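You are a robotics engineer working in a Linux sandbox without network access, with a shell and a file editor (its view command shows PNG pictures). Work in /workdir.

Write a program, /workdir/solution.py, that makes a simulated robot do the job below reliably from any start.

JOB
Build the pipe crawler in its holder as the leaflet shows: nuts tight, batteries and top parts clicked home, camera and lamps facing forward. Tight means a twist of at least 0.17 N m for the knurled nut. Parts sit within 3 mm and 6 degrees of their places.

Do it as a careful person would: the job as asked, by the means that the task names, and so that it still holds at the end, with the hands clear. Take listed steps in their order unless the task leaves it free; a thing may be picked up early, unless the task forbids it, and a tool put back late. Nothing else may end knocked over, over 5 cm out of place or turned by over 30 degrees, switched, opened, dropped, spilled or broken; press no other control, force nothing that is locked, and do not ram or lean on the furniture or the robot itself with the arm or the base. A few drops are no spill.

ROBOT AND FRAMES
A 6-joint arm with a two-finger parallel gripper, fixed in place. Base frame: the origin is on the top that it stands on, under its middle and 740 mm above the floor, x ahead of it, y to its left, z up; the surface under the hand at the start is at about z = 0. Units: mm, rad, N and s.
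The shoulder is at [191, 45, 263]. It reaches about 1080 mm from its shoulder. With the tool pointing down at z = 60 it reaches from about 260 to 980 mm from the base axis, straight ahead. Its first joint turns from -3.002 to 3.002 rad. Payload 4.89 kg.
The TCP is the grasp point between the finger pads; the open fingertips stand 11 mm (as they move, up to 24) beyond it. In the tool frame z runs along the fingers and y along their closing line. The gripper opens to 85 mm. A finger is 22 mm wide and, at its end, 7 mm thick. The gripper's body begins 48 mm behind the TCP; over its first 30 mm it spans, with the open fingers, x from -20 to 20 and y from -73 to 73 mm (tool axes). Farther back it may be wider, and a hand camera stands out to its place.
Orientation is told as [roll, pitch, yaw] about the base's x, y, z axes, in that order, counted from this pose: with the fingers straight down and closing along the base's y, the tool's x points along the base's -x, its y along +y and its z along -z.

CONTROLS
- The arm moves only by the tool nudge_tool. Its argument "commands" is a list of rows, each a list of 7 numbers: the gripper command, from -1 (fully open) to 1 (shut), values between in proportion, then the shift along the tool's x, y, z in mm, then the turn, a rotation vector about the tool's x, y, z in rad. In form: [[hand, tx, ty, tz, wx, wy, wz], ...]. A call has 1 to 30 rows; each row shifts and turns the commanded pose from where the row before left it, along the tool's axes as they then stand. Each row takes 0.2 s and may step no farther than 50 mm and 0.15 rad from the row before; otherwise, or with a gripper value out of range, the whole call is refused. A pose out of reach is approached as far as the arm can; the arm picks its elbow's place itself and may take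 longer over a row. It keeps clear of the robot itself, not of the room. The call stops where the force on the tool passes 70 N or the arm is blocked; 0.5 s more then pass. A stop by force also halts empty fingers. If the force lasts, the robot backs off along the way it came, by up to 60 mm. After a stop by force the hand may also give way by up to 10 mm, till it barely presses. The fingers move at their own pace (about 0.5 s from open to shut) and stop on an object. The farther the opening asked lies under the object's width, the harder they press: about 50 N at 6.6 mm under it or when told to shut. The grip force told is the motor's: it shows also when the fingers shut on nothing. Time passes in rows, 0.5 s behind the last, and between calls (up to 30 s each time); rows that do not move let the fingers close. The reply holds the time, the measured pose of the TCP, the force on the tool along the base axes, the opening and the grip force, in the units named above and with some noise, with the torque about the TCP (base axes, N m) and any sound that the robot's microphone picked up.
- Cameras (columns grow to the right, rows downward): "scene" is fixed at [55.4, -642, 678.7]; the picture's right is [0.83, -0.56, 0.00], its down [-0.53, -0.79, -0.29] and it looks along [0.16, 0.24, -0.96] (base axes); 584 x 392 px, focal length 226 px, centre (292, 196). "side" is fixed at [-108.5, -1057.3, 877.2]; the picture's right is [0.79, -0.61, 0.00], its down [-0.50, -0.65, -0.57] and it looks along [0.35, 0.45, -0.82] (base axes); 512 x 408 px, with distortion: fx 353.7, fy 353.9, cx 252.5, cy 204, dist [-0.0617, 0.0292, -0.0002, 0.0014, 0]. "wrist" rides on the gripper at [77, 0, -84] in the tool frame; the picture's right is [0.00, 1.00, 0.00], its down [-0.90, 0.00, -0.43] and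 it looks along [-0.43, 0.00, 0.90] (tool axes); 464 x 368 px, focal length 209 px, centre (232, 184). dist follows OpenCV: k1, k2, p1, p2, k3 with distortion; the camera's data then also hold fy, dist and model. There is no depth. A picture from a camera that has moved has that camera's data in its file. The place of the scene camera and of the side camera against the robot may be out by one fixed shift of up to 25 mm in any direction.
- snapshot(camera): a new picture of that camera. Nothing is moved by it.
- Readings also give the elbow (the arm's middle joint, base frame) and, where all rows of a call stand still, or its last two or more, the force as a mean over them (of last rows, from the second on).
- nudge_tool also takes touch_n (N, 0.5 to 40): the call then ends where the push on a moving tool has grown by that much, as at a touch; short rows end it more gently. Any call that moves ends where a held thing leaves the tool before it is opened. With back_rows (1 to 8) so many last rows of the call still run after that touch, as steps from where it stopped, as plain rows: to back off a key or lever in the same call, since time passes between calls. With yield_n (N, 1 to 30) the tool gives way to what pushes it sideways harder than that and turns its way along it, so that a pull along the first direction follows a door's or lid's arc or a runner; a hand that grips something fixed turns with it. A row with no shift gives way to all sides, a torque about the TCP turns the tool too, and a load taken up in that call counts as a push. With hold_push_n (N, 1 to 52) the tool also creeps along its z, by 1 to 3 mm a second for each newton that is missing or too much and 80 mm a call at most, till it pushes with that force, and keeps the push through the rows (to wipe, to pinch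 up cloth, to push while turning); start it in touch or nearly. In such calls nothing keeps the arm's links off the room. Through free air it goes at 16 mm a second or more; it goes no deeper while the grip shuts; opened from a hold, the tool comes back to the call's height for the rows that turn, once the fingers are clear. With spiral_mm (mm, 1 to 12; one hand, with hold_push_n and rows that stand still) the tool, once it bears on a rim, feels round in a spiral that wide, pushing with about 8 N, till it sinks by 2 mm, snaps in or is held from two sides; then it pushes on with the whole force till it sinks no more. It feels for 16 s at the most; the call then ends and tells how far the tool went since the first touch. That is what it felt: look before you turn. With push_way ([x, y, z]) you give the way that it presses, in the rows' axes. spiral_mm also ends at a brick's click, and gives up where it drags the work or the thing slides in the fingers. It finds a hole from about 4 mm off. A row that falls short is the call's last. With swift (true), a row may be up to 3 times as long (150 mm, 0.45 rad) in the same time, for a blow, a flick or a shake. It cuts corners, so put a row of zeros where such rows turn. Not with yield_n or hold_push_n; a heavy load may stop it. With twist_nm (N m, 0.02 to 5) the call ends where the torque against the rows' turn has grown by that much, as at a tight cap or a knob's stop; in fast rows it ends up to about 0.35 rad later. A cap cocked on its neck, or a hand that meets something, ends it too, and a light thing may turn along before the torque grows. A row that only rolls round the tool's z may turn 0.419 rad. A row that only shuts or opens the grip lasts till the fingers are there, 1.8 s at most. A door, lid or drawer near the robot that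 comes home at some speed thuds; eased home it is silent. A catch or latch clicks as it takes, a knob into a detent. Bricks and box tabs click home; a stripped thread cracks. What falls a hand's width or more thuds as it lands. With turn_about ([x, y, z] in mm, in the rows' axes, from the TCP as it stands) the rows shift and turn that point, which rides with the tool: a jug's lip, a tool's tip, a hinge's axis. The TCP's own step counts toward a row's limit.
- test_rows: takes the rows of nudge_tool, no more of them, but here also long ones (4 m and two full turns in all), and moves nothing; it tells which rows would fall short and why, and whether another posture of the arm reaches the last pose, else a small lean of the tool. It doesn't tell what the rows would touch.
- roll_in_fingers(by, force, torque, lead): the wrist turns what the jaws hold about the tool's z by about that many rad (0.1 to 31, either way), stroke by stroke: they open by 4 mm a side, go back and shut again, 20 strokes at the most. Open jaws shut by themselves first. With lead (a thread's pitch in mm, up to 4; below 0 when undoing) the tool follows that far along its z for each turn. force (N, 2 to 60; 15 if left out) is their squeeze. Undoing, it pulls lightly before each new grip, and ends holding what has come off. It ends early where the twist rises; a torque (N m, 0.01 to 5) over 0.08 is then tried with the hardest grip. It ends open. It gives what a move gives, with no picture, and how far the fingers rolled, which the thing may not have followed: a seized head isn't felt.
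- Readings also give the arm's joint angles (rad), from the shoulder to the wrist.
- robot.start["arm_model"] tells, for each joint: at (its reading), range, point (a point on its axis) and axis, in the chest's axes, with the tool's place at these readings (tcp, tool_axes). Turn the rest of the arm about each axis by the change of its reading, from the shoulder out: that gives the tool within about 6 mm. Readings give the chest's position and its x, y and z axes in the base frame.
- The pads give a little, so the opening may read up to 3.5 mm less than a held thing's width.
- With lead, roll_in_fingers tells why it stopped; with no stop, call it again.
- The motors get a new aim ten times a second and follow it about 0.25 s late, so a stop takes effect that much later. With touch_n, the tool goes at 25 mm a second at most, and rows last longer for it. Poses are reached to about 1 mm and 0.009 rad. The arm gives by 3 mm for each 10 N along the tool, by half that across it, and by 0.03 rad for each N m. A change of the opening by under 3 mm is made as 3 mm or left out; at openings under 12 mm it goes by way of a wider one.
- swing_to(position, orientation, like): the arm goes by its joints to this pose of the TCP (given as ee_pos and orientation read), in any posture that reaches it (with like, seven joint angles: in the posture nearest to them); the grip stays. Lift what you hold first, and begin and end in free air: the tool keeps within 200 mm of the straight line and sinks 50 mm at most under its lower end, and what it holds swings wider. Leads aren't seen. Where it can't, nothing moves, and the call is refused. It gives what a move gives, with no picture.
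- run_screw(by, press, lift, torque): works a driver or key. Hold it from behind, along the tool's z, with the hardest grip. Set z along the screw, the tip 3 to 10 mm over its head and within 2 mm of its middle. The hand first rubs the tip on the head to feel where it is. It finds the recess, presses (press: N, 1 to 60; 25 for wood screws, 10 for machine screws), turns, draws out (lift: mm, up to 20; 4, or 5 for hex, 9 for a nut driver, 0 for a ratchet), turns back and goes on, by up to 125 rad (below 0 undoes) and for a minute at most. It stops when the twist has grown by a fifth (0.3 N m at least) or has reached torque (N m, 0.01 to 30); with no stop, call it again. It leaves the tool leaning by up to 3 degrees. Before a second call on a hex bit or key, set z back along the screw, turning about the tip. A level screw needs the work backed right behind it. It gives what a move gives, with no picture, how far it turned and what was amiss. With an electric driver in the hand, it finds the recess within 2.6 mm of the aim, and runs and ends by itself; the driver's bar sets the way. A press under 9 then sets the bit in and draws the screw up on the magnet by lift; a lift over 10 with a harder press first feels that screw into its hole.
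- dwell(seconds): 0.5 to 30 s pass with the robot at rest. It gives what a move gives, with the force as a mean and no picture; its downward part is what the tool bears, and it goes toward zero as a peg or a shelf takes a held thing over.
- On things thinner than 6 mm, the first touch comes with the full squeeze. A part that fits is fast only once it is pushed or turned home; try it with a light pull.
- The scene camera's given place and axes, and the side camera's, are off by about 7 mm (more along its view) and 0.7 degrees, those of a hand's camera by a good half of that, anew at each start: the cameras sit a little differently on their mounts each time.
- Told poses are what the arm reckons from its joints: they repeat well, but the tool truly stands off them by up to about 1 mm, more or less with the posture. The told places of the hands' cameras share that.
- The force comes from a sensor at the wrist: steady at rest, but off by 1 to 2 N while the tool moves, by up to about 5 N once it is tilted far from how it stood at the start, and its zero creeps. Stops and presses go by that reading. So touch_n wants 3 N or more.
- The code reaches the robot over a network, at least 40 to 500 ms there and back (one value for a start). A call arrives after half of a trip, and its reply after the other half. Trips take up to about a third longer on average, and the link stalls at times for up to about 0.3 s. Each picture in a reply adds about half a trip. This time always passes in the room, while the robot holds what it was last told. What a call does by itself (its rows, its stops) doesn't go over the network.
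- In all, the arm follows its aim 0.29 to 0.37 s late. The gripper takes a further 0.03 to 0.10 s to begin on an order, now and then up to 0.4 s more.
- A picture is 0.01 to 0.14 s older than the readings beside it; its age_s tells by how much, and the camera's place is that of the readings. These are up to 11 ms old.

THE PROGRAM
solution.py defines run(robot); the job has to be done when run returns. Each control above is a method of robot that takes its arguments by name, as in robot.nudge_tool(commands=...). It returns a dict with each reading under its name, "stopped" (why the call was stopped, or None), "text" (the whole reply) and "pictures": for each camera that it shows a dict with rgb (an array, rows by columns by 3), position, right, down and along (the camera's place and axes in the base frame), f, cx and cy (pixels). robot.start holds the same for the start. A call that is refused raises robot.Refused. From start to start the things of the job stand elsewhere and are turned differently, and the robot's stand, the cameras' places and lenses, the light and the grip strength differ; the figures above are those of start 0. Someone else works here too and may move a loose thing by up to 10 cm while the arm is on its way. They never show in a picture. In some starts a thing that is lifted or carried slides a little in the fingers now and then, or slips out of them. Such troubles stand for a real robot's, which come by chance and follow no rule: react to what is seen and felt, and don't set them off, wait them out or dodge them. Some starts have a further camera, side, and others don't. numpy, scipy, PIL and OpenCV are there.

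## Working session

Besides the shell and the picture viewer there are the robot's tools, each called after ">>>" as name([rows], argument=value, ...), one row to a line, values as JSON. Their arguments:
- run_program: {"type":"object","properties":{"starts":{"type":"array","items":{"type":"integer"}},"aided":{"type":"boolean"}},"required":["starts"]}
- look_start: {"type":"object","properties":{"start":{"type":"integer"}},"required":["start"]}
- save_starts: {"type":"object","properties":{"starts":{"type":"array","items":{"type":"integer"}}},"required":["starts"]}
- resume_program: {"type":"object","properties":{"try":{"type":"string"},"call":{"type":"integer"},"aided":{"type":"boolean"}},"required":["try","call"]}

Start 0 reads:
t: 0.0
ee_pos: [355.7, -452.2, 316.7]
orientation: [0.0, 0.0, -0.002]
contact_force: [0.0, 0.0, 0.0]
moment: [0.0, 0.0, 0.0]
finger_gap: 85.1
finger_force: 0.1
joint angles: [-1.243, 0.124, 0.0, 1.775, 1.899, 1.569, -1.241]
elbow: [84.1, -47.9, 684.9]
chest position: [0.2, -0.1, 262.9]
chest axes: [[1.0, 0.0, 0.0], [0.0, 1.0, 0.0], [0.0, 0.0, 1.0]]
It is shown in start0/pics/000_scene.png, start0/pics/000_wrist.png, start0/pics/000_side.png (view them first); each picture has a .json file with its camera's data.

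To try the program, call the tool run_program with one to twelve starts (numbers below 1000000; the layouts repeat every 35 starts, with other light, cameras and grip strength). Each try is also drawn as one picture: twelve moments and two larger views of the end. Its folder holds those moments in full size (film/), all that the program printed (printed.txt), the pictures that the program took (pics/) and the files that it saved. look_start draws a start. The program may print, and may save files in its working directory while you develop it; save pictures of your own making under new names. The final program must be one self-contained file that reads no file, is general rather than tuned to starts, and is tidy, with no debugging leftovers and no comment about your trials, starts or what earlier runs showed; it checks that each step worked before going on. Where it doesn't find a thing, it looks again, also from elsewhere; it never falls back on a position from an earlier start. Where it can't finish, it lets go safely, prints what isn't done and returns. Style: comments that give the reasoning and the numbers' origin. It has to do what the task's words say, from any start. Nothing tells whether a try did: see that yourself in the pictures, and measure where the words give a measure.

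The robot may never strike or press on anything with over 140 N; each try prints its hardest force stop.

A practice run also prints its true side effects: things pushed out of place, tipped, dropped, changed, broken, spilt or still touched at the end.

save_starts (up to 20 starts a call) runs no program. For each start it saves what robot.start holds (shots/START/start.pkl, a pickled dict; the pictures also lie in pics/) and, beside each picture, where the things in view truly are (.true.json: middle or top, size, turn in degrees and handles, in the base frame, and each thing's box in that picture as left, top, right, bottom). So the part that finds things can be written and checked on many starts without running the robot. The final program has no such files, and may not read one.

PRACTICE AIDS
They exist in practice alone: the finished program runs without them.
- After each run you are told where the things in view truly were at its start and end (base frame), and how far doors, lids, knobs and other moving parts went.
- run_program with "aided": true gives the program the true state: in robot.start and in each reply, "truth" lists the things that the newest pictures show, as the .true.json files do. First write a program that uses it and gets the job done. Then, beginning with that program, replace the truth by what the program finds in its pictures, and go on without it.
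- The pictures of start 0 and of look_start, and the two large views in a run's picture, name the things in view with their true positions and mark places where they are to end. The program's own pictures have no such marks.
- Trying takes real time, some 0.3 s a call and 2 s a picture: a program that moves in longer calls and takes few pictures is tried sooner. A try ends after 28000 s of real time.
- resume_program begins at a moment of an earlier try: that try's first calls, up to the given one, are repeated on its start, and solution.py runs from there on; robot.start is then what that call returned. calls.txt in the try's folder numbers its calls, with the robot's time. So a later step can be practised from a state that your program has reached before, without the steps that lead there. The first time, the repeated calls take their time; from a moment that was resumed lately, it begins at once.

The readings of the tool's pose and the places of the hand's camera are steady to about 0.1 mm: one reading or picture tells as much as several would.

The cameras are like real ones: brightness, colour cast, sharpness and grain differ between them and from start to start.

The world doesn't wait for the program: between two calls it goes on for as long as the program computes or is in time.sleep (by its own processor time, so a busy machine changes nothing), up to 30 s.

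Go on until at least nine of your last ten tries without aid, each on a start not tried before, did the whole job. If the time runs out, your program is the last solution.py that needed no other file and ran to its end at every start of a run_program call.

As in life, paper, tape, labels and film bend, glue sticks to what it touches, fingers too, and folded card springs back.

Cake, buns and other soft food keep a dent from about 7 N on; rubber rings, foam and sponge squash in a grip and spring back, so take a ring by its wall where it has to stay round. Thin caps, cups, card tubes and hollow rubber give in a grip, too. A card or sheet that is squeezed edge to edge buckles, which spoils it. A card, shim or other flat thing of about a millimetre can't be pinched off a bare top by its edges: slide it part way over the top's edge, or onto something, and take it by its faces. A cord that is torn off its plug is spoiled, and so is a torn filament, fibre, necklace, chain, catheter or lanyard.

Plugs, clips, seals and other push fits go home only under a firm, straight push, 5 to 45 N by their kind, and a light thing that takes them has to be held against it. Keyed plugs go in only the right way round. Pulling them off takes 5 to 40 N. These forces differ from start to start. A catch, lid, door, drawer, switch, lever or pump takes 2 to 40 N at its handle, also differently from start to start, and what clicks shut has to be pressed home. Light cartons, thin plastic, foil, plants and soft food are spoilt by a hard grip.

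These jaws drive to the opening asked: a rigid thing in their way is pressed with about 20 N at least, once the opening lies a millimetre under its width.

```bash
cd /workdir; ls -laR . | head -50; cat start0/pics/*.json; nproc; free -g; python3 -c "import cv2,scipy,numpy;print(cv2.__version__,scipy.__version__,numpy.__version__)"
```

```text
.:
total 16
drwxr-xr-x  4 agent agent 4096 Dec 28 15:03 .
drwxr-xr-x 22 root  root  4096 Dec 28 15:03 ..
drwxr-xr-x  2 agent agent 4096 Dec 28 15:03 pics
drwxr-xr-x  3 agent agent 4096 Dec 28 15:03 start0

./pics:
total 8
drwxr-xr-x 2 agent agent 4096 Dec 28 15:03 .
drwxr-xr-x 4 agent agent 4096 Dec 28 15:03 ..

./start0:
total 12
drwxr-xr-x 3 agent agent 4096 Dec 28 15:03 .
drwxr-xr-x 4 agent agent 4096 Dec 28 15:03 ..
drwxr-xr-x 2 agent agent 4096 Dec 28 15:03 pics

./start0/pics:
total 944
drwxr-xr-x 2 agent agent   4096 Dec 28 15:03 .
drwxr-xr-x 3 agent agent   4096 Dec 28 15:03 ..
-rw-r--r-- 1 agent agent    194 Jan  1  1970 000_scene.json
-rw-r--r-- 1 agent agent 361564 Jan  1  1970 000_scene.png
-rw-r--r-- 1 agent agent    277 Jan  1  1970 000_side.json
-rw-r--r-- 1 agent agent 309348 Jan  1  1970 000_side.png
-rw-r--r-- 1 agent agent    194 Jan  1  1970 000_wrist.json
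-rw-r--r-- 1 agent agent 267526 Jan  1  1970 000_wrist.png
{"position": [55.4, -642.0, 678.7], "right": [0.8298, -0.558, 0.0], "down": [-0.5341, -0.7942, -0.2898], "along": [0.1617, 0.2405, -0.9571], "f": 225.7, "cx": 292.0, "cy": 196.0, "age_s": 0.053}{"position": [-108.5, -1057.3, 877.2], "right": [0.7903, -0.6127, 0.0], "down": [-0.5041, -0.6502, -0.5684], "along": [0.3483, 0.4493, -0.8227], "f": 353.7, "cx": 252.5, "cy": 204.0, "fy": 353.9, "dist": [-0.0617, 0.0292, -0.0002, 0.0014, 0], "model": "radial", "age_s": 0.041}{"position": [279.3, -451.5, 400.9], "right": [0.003, 1.0, -0.0002], "down": [0.9032, -0.0026, 0.4292], "along": [0.4292, -0.0014, -0.9032], "f": 209.4, "cx": 232.0, "cy": 184.0, "age_s": 0.025}2
               total        used        free      shared  buff/cache   available
Mem:               3           0           3           0           0           3
Swap:              0           0           0
4.12.0 1.16.1 2.3.5
```

View /workdir/start0/pics/000_scene.png

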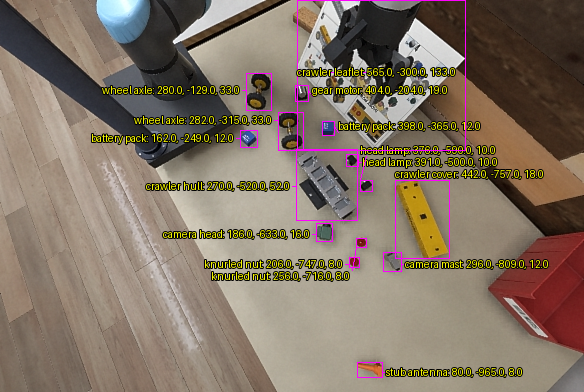

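View /workdir/start0/pics/000_wrist.png

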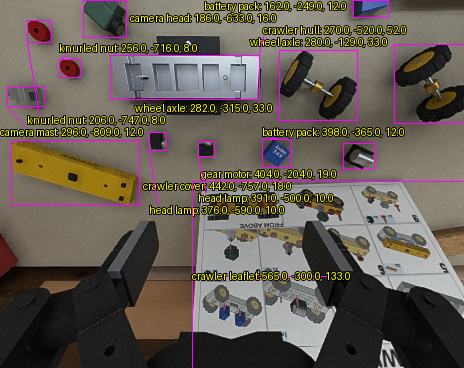

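View /workdir/start0/pics/000_side.png

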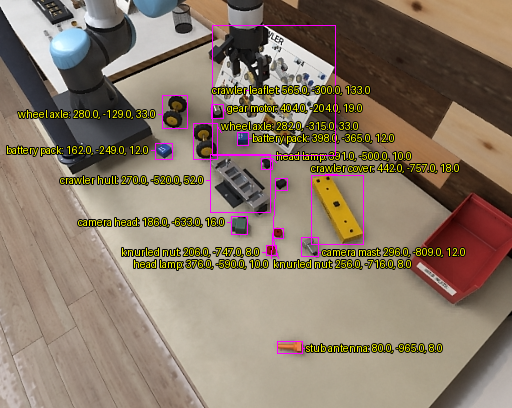

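>>> save_starts(starts=[0,1,2,3,4,5,6,7,8,9,10,11,12,13,14,15,16,17,18,19])

```text
shots/0: start.pkl, pics/000_scene.true.json, pics/000_wrist.true.json, pics/000_side.true.json
shots/1: start.pkl, pics/000_scene.true.json, pics/000_wrist.true.json, pics/000_side.true.json
shots/2: start.pkl, pics/000_scene.true.json, pics/000_wrist.true.json, pics/000_side.true.json
shots/3: start.pkl, pics/000_scene.true.json, pics/000_wrist.true.json, pics/000_side.true.json
shots/4: start.pkl, pics/000_scene.true.json, pics/000_wrist.true.json, pics/000_side.true.json
shots/5: start.pkl, pics/000_scene.true.json, pics/000_wrist.true.json, pics/000_side.true.json
shots/6: start.pkl, pics/000_scene.true.json, pics/000_wrist.true.json, pics/000_side.true.json
shots/7: start.pkl, pics/000_scene.true.json, pics/000_wrist.true.json, pics/000_side.true.json
shots/8: start.pkl, pics/000_scene.true.json, pics/000_wrist.true.json, pics/000_side.true.json
shots/9: start.pkl, pics/000_scene.true.json, pics/000_wrist.true.json, pics/000_side.true.json
shots/10: start.pkl, pics/000_scene.true.json, pics/000_wrist.true.json, pics/000_side.true.json
shots/11: start.pkl, pics/000_scene.true.json, pics/000_wrist.true.json, pics/000_side.true.json
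shots/12: start.pkl, pics/000_scene.true.json, pics/000_wrist.true.json, pics/000_side.true.json
shots/13: start.pkl, pics/000_scene.true.json, pics/000_wrist.true.json, pics/000_side.true.json
shots/14: start.pkl, pics/000_scene.true.json, pics/000_wrist.true.json, pics/000_side.true.json
shots/15: start.pkl, pics/000_scene.true.json, pics/000_wrist.true.json, pics/000_side.true.json
shots/16: start.pkl, pics/000_scene.true.json, pics/000_wrist.true.json, pics/000_side.true.json
shots/17: start.pkl, pics/000_scene.true.json, pics/000_wrist.true.json, pics/000_side.true.json
shots/18: start.pkl, pics/000_scene.true.json, pics/000_wrist.true.json, pics/000_side.true.json
shots/19: start.pkl, pics/000_scene.true.json, pics/000_wrist.true.json, pics/000_side.true.json
```

```bash
cd /workdir; ls -R shots | head -30; cat shots/0/pics/*scene*.true.json
```

```text
shots:
0
1
10
11
12
13
14
15
16
17
18
19
2
3
4
5
6
7
8
9

shots/0:
pics
start.pkl

shots/0/pics:
000_scene.json
000_scene.png
000_scene.true.json
{"time_s": 0.0, "things": [{"name": "wheel axle", "centre": [282.0, -315.0, 33.0], "size": [66.0, 97.0, 66.0], "yaw": -26.0, "tilt": 0, "foot_top_z": [0.0, 66.0], "box": [278, 112, 303, 150]}, {"name": "wheel axle", "centre": [280.0, -129.0, 33.0], "size": [66.0, 97.0, 66.0], "yaw": -43.0, "tilt": 0, "foot_top_z": [0.0, 66.0], "box": [246, 73, 271, 110]}, {"name": "gear motor", "centre": [404.0, -204.0, 19.0], "size": [34.0, 36.0, 37.0], "yaw": -112.0, "tilt": 0, "foot_top_z": [0.0, 37.0], "box": [295, 85, 308, 101]}, {"name": "crawler cover", "centre": [442.0, -757.0, 18.0], "size": [220.0, 58.0, 35.0], "yaw": 70.0, "tilt": 0, "foot_top_z": [0.0, 35.0], "box": [395, 180, 449, 258]}, {"name": "battery pack", "centre": [162.0, -249.0, 12.0], "size": [24.0, 36.0, 37.0], "yaw":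 12.0, "tilt": 90, "foot_top_z": [0.0, 24.0], "box": [240, 130, 257, 147]}, {"name": "knurled nut", "centre": [256.0, -716.0, 8.0], "size": [25.0, 25.0, 15.0], "yaw": -70.0, "tilt": 0, "foot_top_z": [0.0, 15.0], "box": [356, 238, 366, 247]}, {"name": "battery pack", "centre": [398.0, -365.0, 12.0], "size": [24.0, 36.0, 37.0], "yaw": -35.0, "tilt": 90, "foot_top_z": [0.0, 24.0], "box": [322, 121, 334, 135]}, {"name": "knurled nut", "centre": [206.0, -747.0, 8.0], "size": [25.0, 25.0, 15.0], "yaw": 58.0, "tilt": 0, "foot_top_z": [0.0, 15.0], "box": [349, 257, 359, 267]}, {"name": "camera mast", "centre": [296.0, -809.0, 12.0], "size": [28.0, 28.0, 48.0], "yaw": -97.0, "tilt": 101, "foot_top_z": [-6.0, 30.0], "box": [383, 252, 401, 271]}, {"name": "camera head", "centre": [186.0, -633.0, 16.0], "size": [45.0, 32.0, 40.0], "yaw": 47.0, "tilt": 90, "foot_top_z": [0.0, 32.0], "box": [316, 223, 332, 241]}, {"name": "head lamp", "centre": [391.0, -500.0, 10.0], "size": [24.0, 20.0, 28.0], "yaw": -178.0, "tilt": 90, "foot_top_z": [0.0, 20.0], "box": [346, 154, 358, 166]}, {"name": "head lamp", "centre": [376.0, -590.0, 10.0], "size": [24.0, 20.0, 28.0], "yaw": 89.0, "tilt": 90, "foot_top_z": [0.0, 20.0], "box": [360, 180, 372, 191]}, {"name": "stub antenna", "centre": [80.0, -965.0, 8.0], "size": [22.0, 22.0, 56.0], "yaw": 138.0, "tilt": 98, "foot_top_z": [-6.0, 23.0], "box": [357, 362, 382, 377]}, {"name": "crawler hull", "centre": [270.0, -520.0, 52.0], "size": [220.0, 58.0, 60.0], "yaw": -90.0, "tilt": 0, "foot_top_z": [22.0, 82.0], "box": [296, 149, 357, 220]}, {"name": "crawler leaflet", "centre": [565.0, -300.0, 133.0], "size": [420.0, 193.0, 265.0], "yaw": -88.0, "tilt": 0, "foot_top_z": [0.0, 265.0], "box": [297, 0, 465, 150]}]}
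```

>>> save_starts(starts=[20,21,22,23,24,25,26,27,28,29,30,31,32,33,34])

```text
shots/20: start.pkl, pics/000_scene.true.json, pics/000_wrist.true.json, pics/000_side.true.json
shots/21: start.pkl, pics/000_scene.true.json, pics/000_wrist.true.json, pics/000_side.true.json
shots/22: start.pkl, pics/000_scene.true.json, pics/000_wrist.true.json, pics/000_side.true.json
shots/23: start.pkl, pics/000_scene.true.json, pics/000_wrist.true.json, pics/000_side.true.json
shots/24: start.pkl, pics/000_scene.true.json, pics/000_wrist.true.json, pics/000_side.true.json
shots/25: start.pkl, pics/000_scene.true.json, pics/000_wrist.true.json, pics/000_side.true.json
shots/26: start.pkl, pics/000_scene.true.json, pics/000_wrist.true.json, pics/000_side.true.json
shots/27: start.pkl, pics/000_scene.true.json, pics/000_wrist.true.json, pics/000_side.true.json
shots/28: start.pkl, pics/000_scene.true.json, pics/000_wrist.true.json, pics/000_side.true.json
shots/29: start.pkl, pics/000_scene.true.json, pics/000_wrist.true.json, pics/000_side.true.json
shots/30: start.pkl, pics/000_scene.true.json, pics/000_wrist.true.json, pics/000_side.true.json
shots/31: start.pkl, pics/000_scene.true.json, pics/000_wrist.true.json, pics/000_side.true.json
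shots/32: start.pkl, pics/000_scene.true.json, pics/000_wrist.true.json, pics/000_side.true.json
shots/33: start.pkl, pics/000_scene.true.json, pics/000_wrist.true.json, pics/000_side.true.json
shots/34: start.pkl, pics/000_scene.true.json, pics/000_wrist.true.json, pics/000_side.true.json
```

```bash
cd /workdir; cat > /tmp/a.py <<'E'
import pickle,json,numpy as np
s=pickle.load(open('shots/0/start.pkl','rb'))
for k,v in s.items():
    if k=='pictures':
        for c,p in v.items(): print(c,{a:(b if a!='rgb' else b.shape) for a,b in p.items()})
    else: print(k,v)
for i in range(20):
    s=pickle.load(open(f'shots/{i}/start.pkl','rb'))
    print(i,s['ee_pos'],s['orientation'],[(c,p['rgb'].shape[:2],p['f'],p['position'], p.get('dist')) for c,p in s['pictures'].items()])
E
python3 /tmp/a.py
```

```text
stopped None
text t: 0.0
ee_pos: [355.7, -452.2, 316.7]
orientation: [0.0, 0.0, -0.002]
contact_force: [0.0, 0.0, 0.0]
moment: [0.0, 0.0, 0.0]
finger_gap: 85.1
finger_force: 0.1
joint angles: [-1.243, 0.124, 0.0, 1.775, 1.899, 1.569, -1.241]
elbow: [84.1, -47.9, 684.9]
chest position: [0.2, -0.1, 262.9]
chest axes: [[1.0, 0.0, 0.0], [0.0, 1.0, 0.0], [0.0, 0.0, 1.0]]
t 0.0
ee_pos [355.7, -452.2, 316.7]
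orientation [0.0, 0.0, -0.002]
contact_force [0.0, 0.0, 0.0]
moment [0.0, 0.0, 0.0]
finger_gap 85.1
finger_force 0.1
joint angles [-1.243, 0.124, 0.0, 1.775, 1.899, 1.569, -1.241]
elbow [84.1, -47.9, 684.9]
chest position [0.2, -0.1, 262.9]
chest axes [[1.0, 0.0, 0.0], [0.0, 1.0, 0.0], [0.0, 0.0, 1.0]]
scene {'position': array([  55.4, -642. ,  678.7]), 'right': array([ 0.8298, -0.558 ,  0.    ]), 'down': array([-0.5341, -0.7942, -0.2898]), 'along': array([ 0.1617,  0.2405, -0.9571]), 'f': 225.7, 'cx': 292.0, 'cy': 196.0, 'age_s': 0.053, 'rgb': (392, 584, 3)}
wrist {'position': array([ 279.3, -451.5,  400.9]), 'right': array([ 3.e-03,  1.e+00, -2.e-04]), 'down': array([ 0.9032, -0.0026,  0.4292]), 'along': array([ 0.4292, -0.0014, -0.9032]), 'f': 209.4, 'cx': 232.0, 'cy': 184.0, 'age_s': 0.025, 'rgb': (368, 464, 3)}
side {'position': array([ -108.5, -1057.3,   877.2]), 'right': array([ 0.7903, -0.6127,  0.    ]), 'down': array([-0.5041, -0.6502, -0.5684]), 'along': array([ 0.3483,  0.4493, -0.8227]), 'f': 353.7, 'cx': 252.5, 'cy': 204.0, 'fy': 353.9, 'dist': array([-0.0617,  0.0292, -0.0002,  0.0014,  0.    ]), 'model': 'radial', 'age_s': 0.041, 'rgb': (408, 512, 3)}
arm_model {'at': [-1.24233, 0.12409, 0.0, 1.77483, 1.89874, 1.56992, -1.24093], 'range': [[-2.96706, 2.96706], [-1.65806, 1.95477], [0.0, 0.0], [0.03491, 2.86234], [-1.15192, 4.76475], [-2.96706, 2.96706], [-3.05433, 3.05433]], 'point': [[60.0, 0.0, 0.0], [190.6, 44.5, 0.0], [190.6, 44.5, 0.0], [83.6, -47.5, 421.8], [203.3, -398.8, 295.4], [323.5, -357.8, 295.4], [355.8, -452.4, 195.4]], 'axis': [[0.0, 0.0, 1.0], [0.9466, 0.3225, 0.0], [0.0, 0.0, 0.0], [0.9466, 0.3225, 0.0], [-0.9466, -0.3225, 0.0], [-0.3225, 0.9466, 0.0001], [0.0008, 0.0004, -1.0]], 'slides': [False, False, False, False, False, False, False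], 'tcp': [355.9, -452.4, 53.4], 'tool_axes': [[-1.0, 0.0014, -0.0008], [0.0014, 1.0, 0.0004], [0.0008, 0.0004, -1.0]]}
0 [355.7, -452.2, 316.7] [0.0, 0.0, -0.002] [('scene', (392, 584), 225.7, array([  55.4, -642. ,  678.7]), None), ('wrist', (368, 464), 209.4, array([ 279.3, -451.5,  400.9]), None), ('side', (408, 512), 353.7, array([ -108.5, -1057.3,   877.2]), array([-0.0617,  0.0292, -0.0002,  0.0014,  0.    ]))]
1 [351.2, -338.2, 280.6] [0.0, 0.0, 0.002] [('scene', (392, 584), 253.9, array([  75.1, -638. ,  532.4]), None), ('wrist', (368, 464), 209.4, array([ 275.1, -338.9,  365.1]), None), ('side', (408, 512), 394.6, array([ 709.9, -925.9,  878.8]), array([-0.0617,  0.0292, -0.0002,  0.0014,  0.    ]))]
2 [408.2, 240.0, 355.4] [0.0, 0.002, 0.0] [('scene', (392, 584), 292.0, array([ 233.4, -479.4,  688.1]), None), ('wrist', (368, 464), 209.4, array([330.7, 239.3, 440.3]), None), ('side', (408, 512), 359.5, array([  57.1, -429.8,  888. ]), array([-0.0617,  0.0292, -0.0002,  0.0014,  0.    ]))]
3 [394.1, -213.9, 363.0] [0.0, 0.0, 0.002] [('scene', (392, 584), 260.8, array([ 236.6, -641. ,  683.3]), None), ('wrist', (368, 464), 209.4, array([ 317.5, -214.5,  447.6]), None), ('side', (408, 512), 332.5, array([ 606.6, -725.1,  906.9]), array([-0.0617,  0.0292, -0.0002,  0.0014,  0.    ]))]
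4 [509.5, -138.7, 331.8] [0.0, 0.0, 0.0] [('scene', (392, 584), 205.9, array([ 245.2, -643.4,  530. ]), None), ('wrist', (368, 464), 209.4, array([ 433.7, -139.2,  416.4]), None), ('side', (408, 512), 391.2, array([  593.5, -1007.5,   912.1]), array([-0.0617,  0.0292, -0.0002,  0.0014,  0.    ]))]
5 [246.2, -481.7, 322.3] [0.0, 0.0, 0.0] [('scene', (392, 584), 220.9, array([ 401.7, -635.6,  680.6]), None), ('wrist', (368, 464), 209.4, array([ 169.9, -481.1,  406.6]), None), ('side', (408, 512), 405.7, array([ 795.8, -911.8,  923.2]), array([-0.0617,  0.0292, -0.0002,  0.0014,  0.    ]))]
6 [448.5, -61.5, 284.6] [0.0, 0.0, 0.007] [('scene', (392, 584), 227.1, array([ 410.7, -642. ,  680.1]), None), ('wrist', (368, 464), 209.4, array([370.9, -61.5, 369.2]), None), ('side', (408, 512), 391.0, array([-289.4, -321.3,  825.4]), array([-0.0617,  0.0292, -0.0002,  0.0014,  0.    ]))]
7 [246.8, -457.2, 289.5] [0.0, 0.0, 0.0] [('scene', (392, 584), 303.5, array([ 405.4, -631.6,  683. ]), None), ('wrist', (368, 464), 209.4, array([ 169.4, -457.5,  373.9]), None), ('side', (408, 512), 440.6, array([  527.1, -1109.6,   725.1]), array([-0.0617,  0.0292, -0.0002,  0.0014,  0.    ]))]
8 [403.8, -487.4, 341.7] [0.0, 0.0, 0.002] [('scene', (392, 584), 217.2, array([  78.4, -498. ,  533.6]), None), ('wrist', (368, 464), 209.4, array([ 326.2, -487. ,  426.1]), None), ('side', (408, 512), 514.4, array([ -26.3, -589.7,  709.9]), array([-0.0617,  0.0292, -0.0002,  0.0014,  0.    ]))]
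9 [493.5, 58.0, 362.0] [-0.002, 0.0, 0.001] [('scene', (392, 584), 227.2, array([ 242.3, -492.6,  687. ]), None), ('wrist', (368, 464), 209.4, array([415.8,  57.3, 446.4]), None), ('side', (408, 512), 486.3, array([-163.2,  -28.6,  723.3]), array([-0.0617,  0.0292, -0.0002,  0.0014,  0.    ]))]
10 [478.4, -92.2, 311.9] [0.0, 0.0, 0.002] [('scene', (392, 584), 228.9, array([  59.6, -481.2,  685. ]), None), ('wrist', (368, 464), 209.4, array([400.7, -93.1, 396.4]), None), ('side', (408, 512), 378.5, array([  731.8, -1008.6,   825.8]), array([-0.0617,  0.0292, -0.0002,  0.0014,  0.    ]))]
11 [547.4, -335.7, 367.8] [0.0, 0.0, 0.0] [('scene', (392, 584), 254.0, array([ 402.5, -633.8,  681.7]), None), ('wrist', (368, 464), 209.4, array([ 471.5, -336. ,  452.5]), None), ('side', (408, 512), 514.4, array([-387.4, -287.2, 1130.6]), array([-0.0617,  0.0292, -0.0002,  0.0014,  0.    ]))]
12 [331.5, -394.0, 286.6] [0.0, 0.0, 0.0] [('scene', (392, 584), 224.6, array([243.3, 484.8, 692.5]), None), ('wrist', (368, 464), 209.4, array([ 254.2, -394.8,  371.1]), None), ('side', (408, 512), 403.0, array([  766.2, -1014.6,   830.6]), array([-0.0617,  0.0292, -0.0002,  0.0014,  0.    ]))]
13 [438.1, -124.3, 300.6] [0.0, 0.0, 0.0] [('scene', (392, 584), 246.6, array([  60.6, -627.3,  688.8]), None), ('wrist', (368, 464), 209.4, array([ 361.4, -123.2,  385.1]), None), ('side', (408, 512), 449.7, array([1185.6, -552.2,  883.2]), array([-0.0617,  0.0292, -0.0002,  0.0014,  0.    ]))]
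14 [631.5, 45.1, 309.7] [0.0, 0.0, 0.0] [('scene', (392, 584), 272.9, array([  74.7, -638.8,  531.5]), None), ('wrist', (368, 464), 209.4, array([554. ,  44.5, 394.1]), None), ('side', (408, 512), 417.5, array([ 577.5, -793.8,  906.6]), array([-0.0617,  0.0292, -0.0002,  0.0014,  0.    ]))]
15 [595.6, -248.5, 326.9] [-0.002, -0.002, 0.0] [('scene', (392, 584), 259.6, array([ 412.1, -482.5,  525. ]), None), ('wrist', (368, 464), 209.4, array([ 517.9, -249.1,  411.2]), None), ('side', (408, 512), 400.6, array([ 648.9, -825.3,  909.7]), array([-0.0617,  0.0292, -0.0002,  0.0014,  0.    ]))]
16 [275.3, -575.0, 291.5] [0.0, 0.0, 0.0] [('scene', (392, 584), 291.8, array([ 397. , -636.5,  680.4]), None), ('wrist', (368, 464), 209.4, array([ 197.6, -575.2,  375.9]), None), ('side', (408, 512), 399.8, array([1225.2, -529.9,  753.7]), array([-0.0617,  0.0292, -0.0002,  0.0014,  0.    ]))]
17 [451.9, 121.4, 345.4] [0.0, 0.002, 0.0] [('scene', (392, 584), 204.6, array([ 401.4, -476.6,  526.9]), None), ('wrist', (368, 464), 209.4, array([375.7, 121.9, 430.1]), None), ('side', (408, 512), 454.7, array([1246.2,  372.1,  722.5]), array([-0.0617,  0.0292, -0.0002,  0.0014,  0.    ]))]
18 [597.3, -9.6, 282.6] [-0.002, -0.002, 0.0] [('scene', (392, 584), 222.8, array([ 408.1, -630. ,  525.3]), None), ('wrist', (368, 464), 209.4, array([520. ,  -8.9, 366.9]), None), ('side', (408, 512), 415.0, array([  584.6, -1144.8,   774. ]), array([-0.0617,  0.0292, -0.0002,  0.0014,  0.    ]))]
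19 [143.8, -457.7, 349.2] [0.0, 0.0, -0.002] [('scene', (392, 584), 274.0, array([ 232.5, -631.4,  685.6]), None), ('wrist', (368, 464), 209.4, array([  67.1, -458.6,  433.8]), None), ('side', (408, 512), 408.0, array([ 584.6, -941.3,  933.7]), array([-0.0617,  0.0292, -0.0002,  0.0014,  0.    ]))]
```

```bash
cd /workdir; cat > /tmp/a.py <<'E'
import pickle,json,numpy as np,glob
from PIL import Image
def truth(i):
    T={}
    for f in glob.glob(f'shots/{i}/pics/*.true.json'):
        for t in json.load(open(f))['things']:
            T[(t['name'],tuple(t.get('centre',t.get('top',[]))))]=t
    return sorted(T.values(),key=lambda t:t['name'])
for i in range(35):
    T=truth(i)
    print('---',i,len(T))
    if i<6:
      for t in T: print({k:v for k,v in t.items() if k!='box'})
    else:
      for t in T:
        if 'hull' in t['name'] or 'leaflet' in t['name']: print(t['name'],t['centre'],t['yaw'],t['size'])
for k in range(3):
    im=Image.new('RGB',(584*3,392*4))
    for j in range(12):
        i=k*12+j
        if i>=35: break
        s=pickle.load(open(f'shots/{i}/start.pkl','rb'))
        im.paste(Image.fromarray(s['pictures']['scene']['rgb']),(584*(j%3),392*(j//3)))
    im.save(f'/tmp/m{k}.png')
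E
python3 /tmp/a.py
```

```text
--- 0 15
{'name': 'battery pack', 'centre': [162.0, -249.0, 12.0], 'size': [24.0, 36.0, 37.0], 'yaw': 12.0, 'tilt': 90, 'foot_top_z': [0.0, 24.0]}
{'name': 'battery pack', 'centre': [398.0, -365.0, 12.0], 'size': [24.0, 36.0, 37.0], 'yaw': -35.0, 'tilt': 90, 'foot_top_z': [0.0, 24.0]}
{'name': 'camera head', 'centre': [186.0, -633.0, 16.0], 'size': [45.0, 32.0, 40.0], 'yaw': 47.0, 'tilt': 90, 'foot_top_z': [0.0, 32.0]}
{'name': 'camera mast', 'centre': [296.0, -809.0, 12.0], 'size': [28.0, 28.0, 48.0], 'yaw': -97.0, 'tilt': 101, 'foot_top_z': [-6.0, 30.0]}
{'name': 'crawler cover', 'centre': [442.0, -757.0, 18.0], 'size': [220.0, 58.0, 35.0], 'yaw': 70.0, 'tilt': 0, 'foot_top_z': [0.0, 35.0]}
{'name': 'crawler hull', 'centre': [270.0, -520.0, 52.0], 'size': [220.0, 58.0, 60.0], 'yaw': -90.0, 'tilt': 0, 'foot_top_z': [22.0, 82.0]}
{'name': 'crawler leaflet', 'centre': [565.0, -300.0, 133.0], 'size': [420.0, 193.0, 265.0], 'yaw': -88.0, 'tilt': 0, 'foot_top_z': [0.0, 265.0]}
{'name': 'gear motor', 'centre': [404.0, -204.0, 19.0], 'size': [34.0, 36.0, 37.0], 'yaw': -112.0, 'tilt': 0, 'foot_top_z': [0.0, 37.0]}
{'name': 'head lamp', 'centre': [391.0, -500.0, 10.0], 'size': [24.0, 20.0, 28.0], 'yaw': -178.0, 'tilt': 90, 'foot_top_z': [0.0, 20.0]}
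{'name': 'head lamp', 'centre': [376.0, -590.0, 10.0], 'size': [24.0, 20.0, 28.0], 'yaw': 89.0, 'tilt': 90, 'foot_top_z': [0.0, 20.0]}
{'name': 'knurled nut', 'centre': [256.0, -716.0, 8.0], 'size': [25.0, 25.0, 15.0], 'yaw': -70.0, 'tilt': 0, 'foot_top_z': [0.0, 15.0]}
{'name': 'knurled nut', 'centre': [206.0, -747.0, 8.0], 'size': [25.0, 25.0, 15.0], 'yaw': 58.0, 'tilt': 0, 'foot_top_z': [0.0, 15.0]}
{'name': 'stub antenna', 'centre': [80.0, -965.0, 8.0], 'size': [22.0, 22.0, 56.0], 'yaw': 138.0, 'tilt': 98, 'foot_top_z': [-6.0, 23.0]}
{'name': 'wheel axle', 'centre': [282.0, -315.0, 33.0], 'size': [66.0, 97.0, 66.0], 'yaw': -26.0, 'tilt': 0, 'foot_top_z': [0.0, 66.0]}
{'name': 'wheel axle', 'centre': [280.0, -129.0, 33.0], 'size': [66.0, 97.0, 66.0], 'yaw': -43.0, 'tilt': 0, 'foot_top_z': [0.0, 66.0]}
--- 1 14
{'name': 'battery pack', 'centre': [315.0, -80.0, 12.0], 'size': [24.0, 36.0, 37.0], 'yaw': 158.0, 'tilt': 90, 'foot_top_z': [0.0, 24.0]}
{'name': 'battery pack', 'centre': [473.0, -284.0, 12.0], 'size': [24.0, 36.0, 37.0], 'yaw': -24.0, 'tilt': 90, 'foot_top_z': [0.0, 24.0]}
{'name': 'camera head', 'centre': [778.0, -394.0, 16.0], 'size': [45.0, 32.0, 40.0], 'yaw': -47.0, 'tilt': 90, 'foot_top_z': [0.0, 32.0]}
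{'name': 'camera mast', 'centre': [893.0, -544.0, 12.0], 'size': [28.0, 28.0, 48.0], 'yaw': -94.0, 'tilt': 101, 'foot_top_z': [-6.0, 30.0]}
{'name': 'crawler cover', 'centre': [625.0, -534.0, 18.0], 'size': [220.0, 58.0, 35.0], 'yaw': -139.0, 'tilt': 0, 'foot_top_z': [0.0, 35.0]}
{'name': 'crawler hull', 'centre': [594.0, -283.0, 52.0], 'size': [220.0, 58.0, 60.0], 'yaw': -45.0, 'tilt': 0, 'foot_top_z': [22.0, 82.0]}
{'name': 'gear motor', 'centre': [488.0, -10.0, 19.0], 'size': [34.0, 36.0, 37.0], 'yaw': -33.0, 'tilt': 0, 'foot_top_z': [0.0, 37.0]}
{'name': 'head lamp', 'centre': [709.0, -224.0, 10.0], 'size': [24.0, 20.0, 28.0], 'yaw': -178.0, 'tilt': 90, 'foot_top_z': [0.0, 20.0]}
{'name': 'head lamp', 'centre': [762.0, -669.0, 10.0], 'size': [24.0, 20.0, 28.0], 'yaw': 75.0, 'tilt': 90, 'foot_top_z': [0.0, 20.0]}
{'name': 'knurled nut', 'centre': [726.0, -529.0, 8.0], 'size': [25.0, 25.0, 15.0], 'yaw': -65.0, 'tilt': 0, 'foot_top_z': [0.0, 15.0]}
{'name': 'knurled nut', 'centre': [759.0, -575.0, 8.0], 'size': [25.0, 25.0, 15.0], 'yaw': 49.0, 'tilt': 0, 'foot_top_z': [0.0, 15.0]}
{'name': 'stub antenna', 'centre': [888.0, -271.0, 8.0], 'size': [22.0, 22.0, 56.0], 'yaw': 154.0, 'tilt': 98, 'foot_top_z': [-6.0, 23.0]}
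{'name': 'wheel axle', 'centre': [473.0, -435.0, 33.0], 'size': [66.0, 97.0, 66.0], 'yaw': -21.0, 'tilt': 0, 'foot_top_z': [0.0, 66.0]}
{'name': 'wheel axle', 'centre': [454.0, -98.0, 33.0], 'size': [66.0, 97.0, 66.0], 'yaw': 135.0, 'tilt': 0, 'foot_top_z': [0.0, 66.0]}
--- 2 14
{'name': 'battery pack', 'centre': [430.0, -205.0, 12.0], 'size': [24.0, 36.0, 37.0], 'yaw': -33.0, 'tilt': 90, 'foot_top_z': [0.0, 24.0]}
{'name': 'battery pack', 'centre': [469.0, 103.0, 12.0], 'size': [24.0, 36.0, 37.0], 'yaw': -69.0, 'tilt': 90, 'foot_top_z': [0.0, 24.0]}
{'name': 'camera head', 'centre': [884.0, -289.0, 16.0], 'size': [45.0, 32.0, 40.0], 'yaw': -28.0, 'tilt': 90, 'foot_top_z': [0.0, 32.0]}
{'name': 'camera mast', 'centre': [995.0, 2.0, 12.0], 'size': [28.0, 28.0, 48.0], 'yaw': 42.0, 'tilt': 101, 'foot_top_z': [-6.0, 30.0]}
{'name': 'crawler cover', 'centre': [847.0, 42.0, 18.0], 'size': [220.0, 58.0, 35.0], 'yaw': 89.0, 'tilt': 0, 'foot_top_z': [0.0, 35.0]}
{'name': 'crawler leaflet', 'centre': [387.0, 264.0, 133.0], 'size': [420.0, 193.0, 265.0], 'yaw': -1.0, 'tilt': 0, 'foot_top_z': [0.0, 265.0]}
{'name': 'gear motor', 'centre': [563.0, -128.0, 19.0], 'size': [34.0, 36.0, 37.0], 'yaw': -83.0, 'tilt': 0, 'foot_top_z': [0.0, 37.0]}
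{'name': 'head lamp', 'centre': [945.0, -134.0, 10.0], 'size': [24.0, 20.0, 28.0], 'yaw': -102.0, 'tilt': 90, 'foot_top_z': [0.0, 20.0]}
{'name': 'head lamp', 'centre': [696.0, -144.0, 10.0], 'size': [24.0, 20.0, 28.0], 'yaw': -9.0, 'tilt': 90, 'foot_top_z': [0.0, 20.0]}
{'name': 'knurled nut', 'centre': [560.0, 56.0, 8.0], 'size': [25.0, 25.0, 15.0], 'yaw': 48.0, 'tilt': 0, 'foot_top_z': [0.0, 15.0]}
{'name': 'knurled nut', 'centre': [516.0, -255.0, 8.0], 'size': [25.0, 25.0, 15.0], 'yaw': 159.0, 'tilt': 0, 'foot_top_z': [0.0, 15.0]}
{'name': 'stub antenna', 'centre': [789.0, -269.0, 8.0], 'size': [22.0, 22.0, 56.0], 'yaw': 55.0, 'tilt': 98, 'foot_top_z': [-6.0, 23.0]}
{'name': 'wheel axle', 'centre': [398.0, -18.0, 33.0], 'size': [66.0, 97.0, 66.0], 'yaw': -37.0, 'tilt': 0, 'foot_top_z': [0.0, 66.0]}
{'name': 'wheel axle', 'centre': [241.0, -120.0, 33.0], 'size': [66.0, 97.0, 66.0], 'yaw': -20.0, 'tilt': 0, 'foot_top_z': [0.0, 66.0]}
--- 3 14
{'name': 'battery pack', 'centre': [257.0, -57.0, 12.0], 'size': [24.0, 36.0, 37.0], 'yaw': -25.0, 'tilt': 90, 'foot_top_z': [0.0, 24.0]}
{'name': 'battery pack', 'centre': [353.0, 153.0, 12.0], 'size': [24.0, 36.0, 37.0], 'yaw': 3.0, 'tilt': 90, 'foot_top_z': [0.0, 24.0]}
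{'name': 'camera head', 'centre': [796.0, -484.0, 16.0], 'size': [45.0, 32.0, 40.0], 'yaw': 89.0, 'tilt': 90, 'foot_top_z': [0.0, 32.0]}
{'name': 'camera mast', 'centre': [385.0, -238.0, 12.0], 'size': [28.0, 28.0, 48.0], 'yaw': -25.0, 'tilt': 101, 'foot_top_z': [-6.0, 30.0]}
{'name': 'crawler cover', 'centre': [716.0, -397.0, 18.0], 'size': [220.0, 58.0, 35.0], 'yaw': -140.0, 'tilt': 0, 'foot_top_z': [0.0, 35.0]}
{'name': 'crawler hull', 'centre': [559.0, -177.0, 52.0], 'size': [220.0, 58.0, 60.0], 'yaw': -45.0, 'tilt': 0, 'foot_top_z': [22.0, 82.0]}
{'name': 'gear motor', 'centre': [488.0, 129.0, 19.0], 'size': [34.0, 36.0, 37.0], 'yaw': 90.0, 'tilt': 0, 'foot_top_z': [0.0, 37.0]}
{'name': 'head lamp', 'centre': [889.0, -188.0, 10.0], 'size': [24.0, 20.0, 28.0], 'yaw': -79.0, 'tilt': 90, 'foot_top_z': [0.0, 20.0]}
{'name': 'head lamp', 'centre': [504.0, -313.0, 10.0], 'size': [24.0, 20.0, 28.0], 'yaw': 57.0, 'tilt': 90, 'foot_top_z': [0.0, 20.0]}
{'name': 'knurled nut', 'centre': [418.0, -125.0, 8.0], 'size': [25.0, 25.0, 15.0], 'yaw': 115.0, 'tilt': 0, 'foot_top_z': [0.0, 15.0]}
{'name': 'knurled nut', 'centre': [524.0, -567.0, 8.0], 'size': [25.0, 25.0, 15.0], 'yaw': 5.0, 'tilt': 0, 'foot_top_z': [0.0, 15.0]}
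{'name': 'stub antenna', 'centre': [475.0, -264.0, 8.0], 'size': [22.0, 22.0, 56.0], 'yaw': 15.0, 'tilt': 98, 'foot_top_z': [-6.0, 23.0]}
{'name': 'wheel axle', 'centre': [617.0, -94.0, 33.0], 'size': [66.0, 97.0, 66.0], 'yaw': -112.0, 'tilt': 0, 'foot_top_z': [0.0, 66.0]}
{'name': 'wheel axle', 'centre': [350.0, 40.0, 33.0], 'size': [66.0, 97.0, 66.0], 'yaw': -144.0, 'tilt': 0, 'foot_top_z': [0.0, 66.0]}
--- 4 15
{'name': 'battery pack', 'centre': [479.0, -129.0, 12.0], 'size': [24.0, 36.0, 37.0], 'yaw': 149.0, 'tilt': 90, 'foot_top_z': [0.0, 24.0]}
{'name': 'battery pack', 'centre': [464.0, -442.0, 12.0], 'size': [24.0, 36.0, 37.0], 'yaw': 58.0, 'tilt': 90, 'foot_top_z': [0.0, 24.0]}
{'name': 'camera head', 'centre': [690.0, -217.0, 16.0], 'size': [45.0, 32.0, 40.0], 'yaw': 129.0, 'tilt': 90, 'foot_top_z': [0.0, 32.0]}
{'name': 'camera mast', 'centre': [723.0, -687.0, 12.0], 'size': [28.0, 28.0, 48.0], 'yaw': -6.0, 'tilt': 101, 'foot_top_z': [-6.0, 30.0]}
{'name': 'crawler cover', 'centre': [958.0, -329.0, 18.0], 'size': [220.0, 58.0, 35.0], 'yaw': -78.0, 'tilt': 0, 'foot_top_z': [0.0, 35.0]}
{'name': 'crawler hull', 'centre': [594.0, -283.0, 52.0], 'size': [220.0, 58.0, 60.0], 'yaw': -45.0, 'tilt': 0, 'foot_top_z': [22.0, 82.0]}
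{'name': 'crawler leaflet', 'centre': [716.0, 24.0, 133.0], 'size': [420.0, 193.0, 265.0], 'yaw': -48.0, 'tilt': 0, 'foot_top_z': [0.0, 265.0]}
{'name': 'gear motor', 'centre': [530.0, -11.0, 19.0], 'size': [34.0, 36.0, 37.0], 'yaw': -4.0, 'tilt': 0, 'foot_top_z': [0.0, 37.0]}
{'name': 'head lamp', 'centre': [728.0, -300.0, 10.0], 'size': [24.0, 20.0, 28.0], 'yaw': 145.0, 'tilt': 90, 'foot_top_z': [0.0, 20.0]}
{'name': 'head lamp', 'centre': [785.0, -409.0, 10.0], 'size': [24.0, 20.0, 28.0], 'yaw': -171.0, 'tilt': 90, 'foot_top_z': [0.0, 20.0]}
{'name': 'knurled nut', 'centre': [431.0, -240.0, 8.0], 'size': [25.0, 25.0, 15.0], 'yaw': -43.0, 'tilt': 0, 'foot_top_z': [0.0, 15.0]}
{'name': 'knurled nut', 'centre': [495.0, -331.0, 8.0], 'size': [25.0, 25.0, 15.0], 'yaw': 20.0, 'tilt': 0, 'foot_top_z': [0.0, 15.0]}
{'name': 'stub antenna', 'centre': [542.0, -522.0, 8.0], 'size': [22.0, 22.0, 56.0], 'yaw': 134.0, 'tilt': 98, 'foot_top_z': [-6.0, 23.0]}
{'name': 'wheel axle', 'centre': [314.0, -293.0, 33.0], 'size': [66.0, 97.0, 66.0], 'yaw': -121.0, 'tilt': 0, 'foot_top_z': [0.0, 66.0]}
{'name': 'wheel axle', 'centre': [322.0, -142.0, 33.0], 'size': [66.0, 97.0, 66.0], 'yaw': -54.0, 'tilt': 0, 'foot_top_z': [0.0, 66.0]}
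--- 5 13
{'name': 'battery pack', 'centre': [527.0, -52.0, 12.0], 'size': [24.0, 36.0, 37.0], 'yaw': -3.0, 'tilt': 90, 'foot_top_z': [0.0, 24.0]}
{'name': 'battery pack', 'centre': [383.0, 20.0, 12.0], 'size': [24.0, 36.0, 37.0], 'yaw': -28.0, 'tilt': 90, 'foot_top_z': [0.0, 24.0]}
{'name': 'camera head', 'centre': [698.0, -568.0, 16.0], 'size': [45.0, 32.0, 40.0], 'yaw': -42.0, 'tilt': 90, 'foot_top_z': [0.0, 32.0]}
{'name': 'camera mast', 'centre': [789.0, -349.0, 12.0], 'size': [28.0, 28.0, 48.0], 'yaw': 95.0, 'tilt': 101, 'foot_top_z': [-6.0, 30.0]}
{'name': 'crawler cover', 'centre': [992.0, -387.0, 18.0], 'size': [220.0, 58.0, 35.0], 'yaw': 35.0, 'tilt': 0, 'foot_top_z': [0.0, 35.0]}
{'name': 'gear motor', 'centre': [644.0, -72.0, 19.0], 'size': [34.0, 36.0, 37.0], 'yaw': 55.0, 'tilt': 0, 'foot_top_z': [0.0, 37.0]}
{'name': 'head lamp', 'centre': [650.0, -491.0, 10.0], 'size': [24.0, 20.0, 28.0], 'yaw': 39.0, 'tilt': 90, 'foot_top_z': [0.0, 20.0]}
{'name': 'head lamp', 'centre': [918.0, -546.0, 10.0], 'size': [24.0, 20.0, 28.0], 'yaw': 36.0, 'tilt': 90, 'foot_top_z': [0.0, 20.0]}
{'name': 'knurled nut', 'centre': [838.0, -223.0, 8.0], 'size': [25.0, 25.0, 15.0], 'yaw': -8.0, 'tilt': 0, 'foot_top_z': [0.0, 15.0]}
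{'name': 'knurled nut', 'centre': [731.0, -196.0, 8.0], 'size': [25.0, 25.0, 15.0], 'yaw': 56.0, 'tilt': 0, 'foot_top_z': [0.0, 15.0]}
{'name': 'stub antenna', 'centre': [691.0, -422.0, 8.0], 'size': [22.0, 22.0, 56.0], 'yaw': -158.0, 'tilt': 98, 'foot_top_z': [-6.0, 23.0]}
{'name': 'wheel axle', 'centre': [464.0, -288.0, 33.0], 'size': [66.0, 97.0, 66.0], 'yaw': -81.0, 'tilt': 0, 'foot_top_z': [0.0, 66.0]}
{'name': 'wheel axle', 'centre': [418.0, -146.0, 33.0], 'size': [66.0, 97.0, 66.0], 'yaw': 42.0, 'tilt': 0, 'foot_top_z': [0.0, 66.0]}
--- 6 15
crawler hull [417.0, -389.0, 52.0] -45.0 [220.0, 58.0, 60.0]
crawler leaflet [576.0, -124.0, 133.0] -43.0 [420.0, 193.0, 265.0]
--- 7 13
--- 8 13
--- 9 14
crawler leaflet [629.0, 80.0, 133.0] -46.0 [420.0, 193.0, 265.0]
--- 10 15
crawler hull [629.0, -247.0, 52.0] -45.0 [220.0, 58.0, 60.0]
crawler leaflet [673.0, 101.0, 133.0] -43.0 [420.0, 193.0, 265.0]
--- 11 14
crawler hull [559.0, -318.0, 52.0] -45.0 [220.0, 58.0, 60.0]
--- 12 14
crawler hull [629.0, -247.0, 52.0] -45.0 [220.0, 58.0, 60.0]
--- 13 15
crawler hull [620.0, -130.0, 52.0] 0.0 [220.0, 58.0, 60.0]
crawler leaflet [517.0, 184.0, 133.0] 3.0 [420.0, 193.0, 265.0]
--- 14 15
crawler hull [559.0, -247.0, 52.0] -45.0 [220.0, 58.0, 60.0]
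crawler leaflet [690.0, 62.0, 133.0] -47.0 [420.0, 193.0, 265.0]
--- 15 15
crawler hull [559.0, -247.0, 52.0] -45.0 [220.0, 58.0, 60.0]
crawler leaflet [634.0, 91.0, 133.0] -39.0 [420.0, 193.0, 265.0]
--- 16 13
--- 17 13
--- 18 15
crawler hull [523.0, -354.0, 52.0] -45.0 [220.0, 58.0, 60.0]
crawler leaflet [644.0, -43.0, 133.0] -43.0 [420.0, 193.0, 265.0]
--- 19 13
--- 20 15
crawler hull [523.0, -353.0, 52.0] -45.0 [220.0, 58.0, 60.0]
crawler leaflet [603.0, 5.0, 133.0] -40.0 [420.0, 193.0, 265.0]
--- 21 15
crawler hull [559.0, -247.0, 52.0] -45.0 [220.0, 58.0, 60.0]
crawler leaflet [665.0, 94.0, 133.0] -43.0 [420.0, 193.0, 265.0]
--- 22 14
crawler hull [629.0, -247.0, 52.0] -45.0 [220.0, 58.0, 60.0]
--- 23 15
crawler hull [479.0, -270.0, 52.0] -180.0 [220.0, 58.0, 60.0]
crawler leaflet [718.0, -562.0, 133.0] -179.0 [420.0, 193.0, 265.0]
--- 24 13
--- 25 15
crawler hull [629.0, -247.0, 52.0] -45.0 [220.0, 58.0, 60.0]
crawler leaflet [699.0, 92.0, 133.0] -47.0 [420.0, 193.0, 265.0]
--- 26 14
crawler hull [594.0, -283.0, 52.0] -45.0 [220.0, 58.0, 60.0]
--- 27 14
crawler hull [629.0, -247.0, 52.0] -45.0 [220.0, 58.0, 60.0]
--- 28 15
crawler hull [559.0, -247.0, 52.0] -45.0 [220.0, 58.0, 60.0]
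crawler leaflet [552.0, 134.0, 133.0] -48.0 [420.0, 193.0, 265.0]
--- 29 15
crawler leaflet [629.0, 98.0, 133.0] -42.0 [420.0, 193.0, 265.0]
--- 30 14
crawler leaflet [674.0, 121.0, 133.0] -50.0 [420.0, 193.0, 265.0]
--- 31 13
--- 32 14
crawler hull [594.0, -283.0, 52.0] -45.0 [220.0, 58.0, 60.0]
--- 33 16
crawler hull [488.0, -389.0, 52.0] -45.0 [220.0, 58.0, 60.0]
crawler leaflet [549.0, -38.0, 133.0] -47.0 [420.0, 193.0, 265.0]
--- 34 15
crawler hull [559.0, -247.0, 52.0] -45.0 [220.0, 58.0, 60.0]
crawler leaflet [719.0, 11.0, 133.0] -42.0 [420.0, 193.0, 265.0]
```

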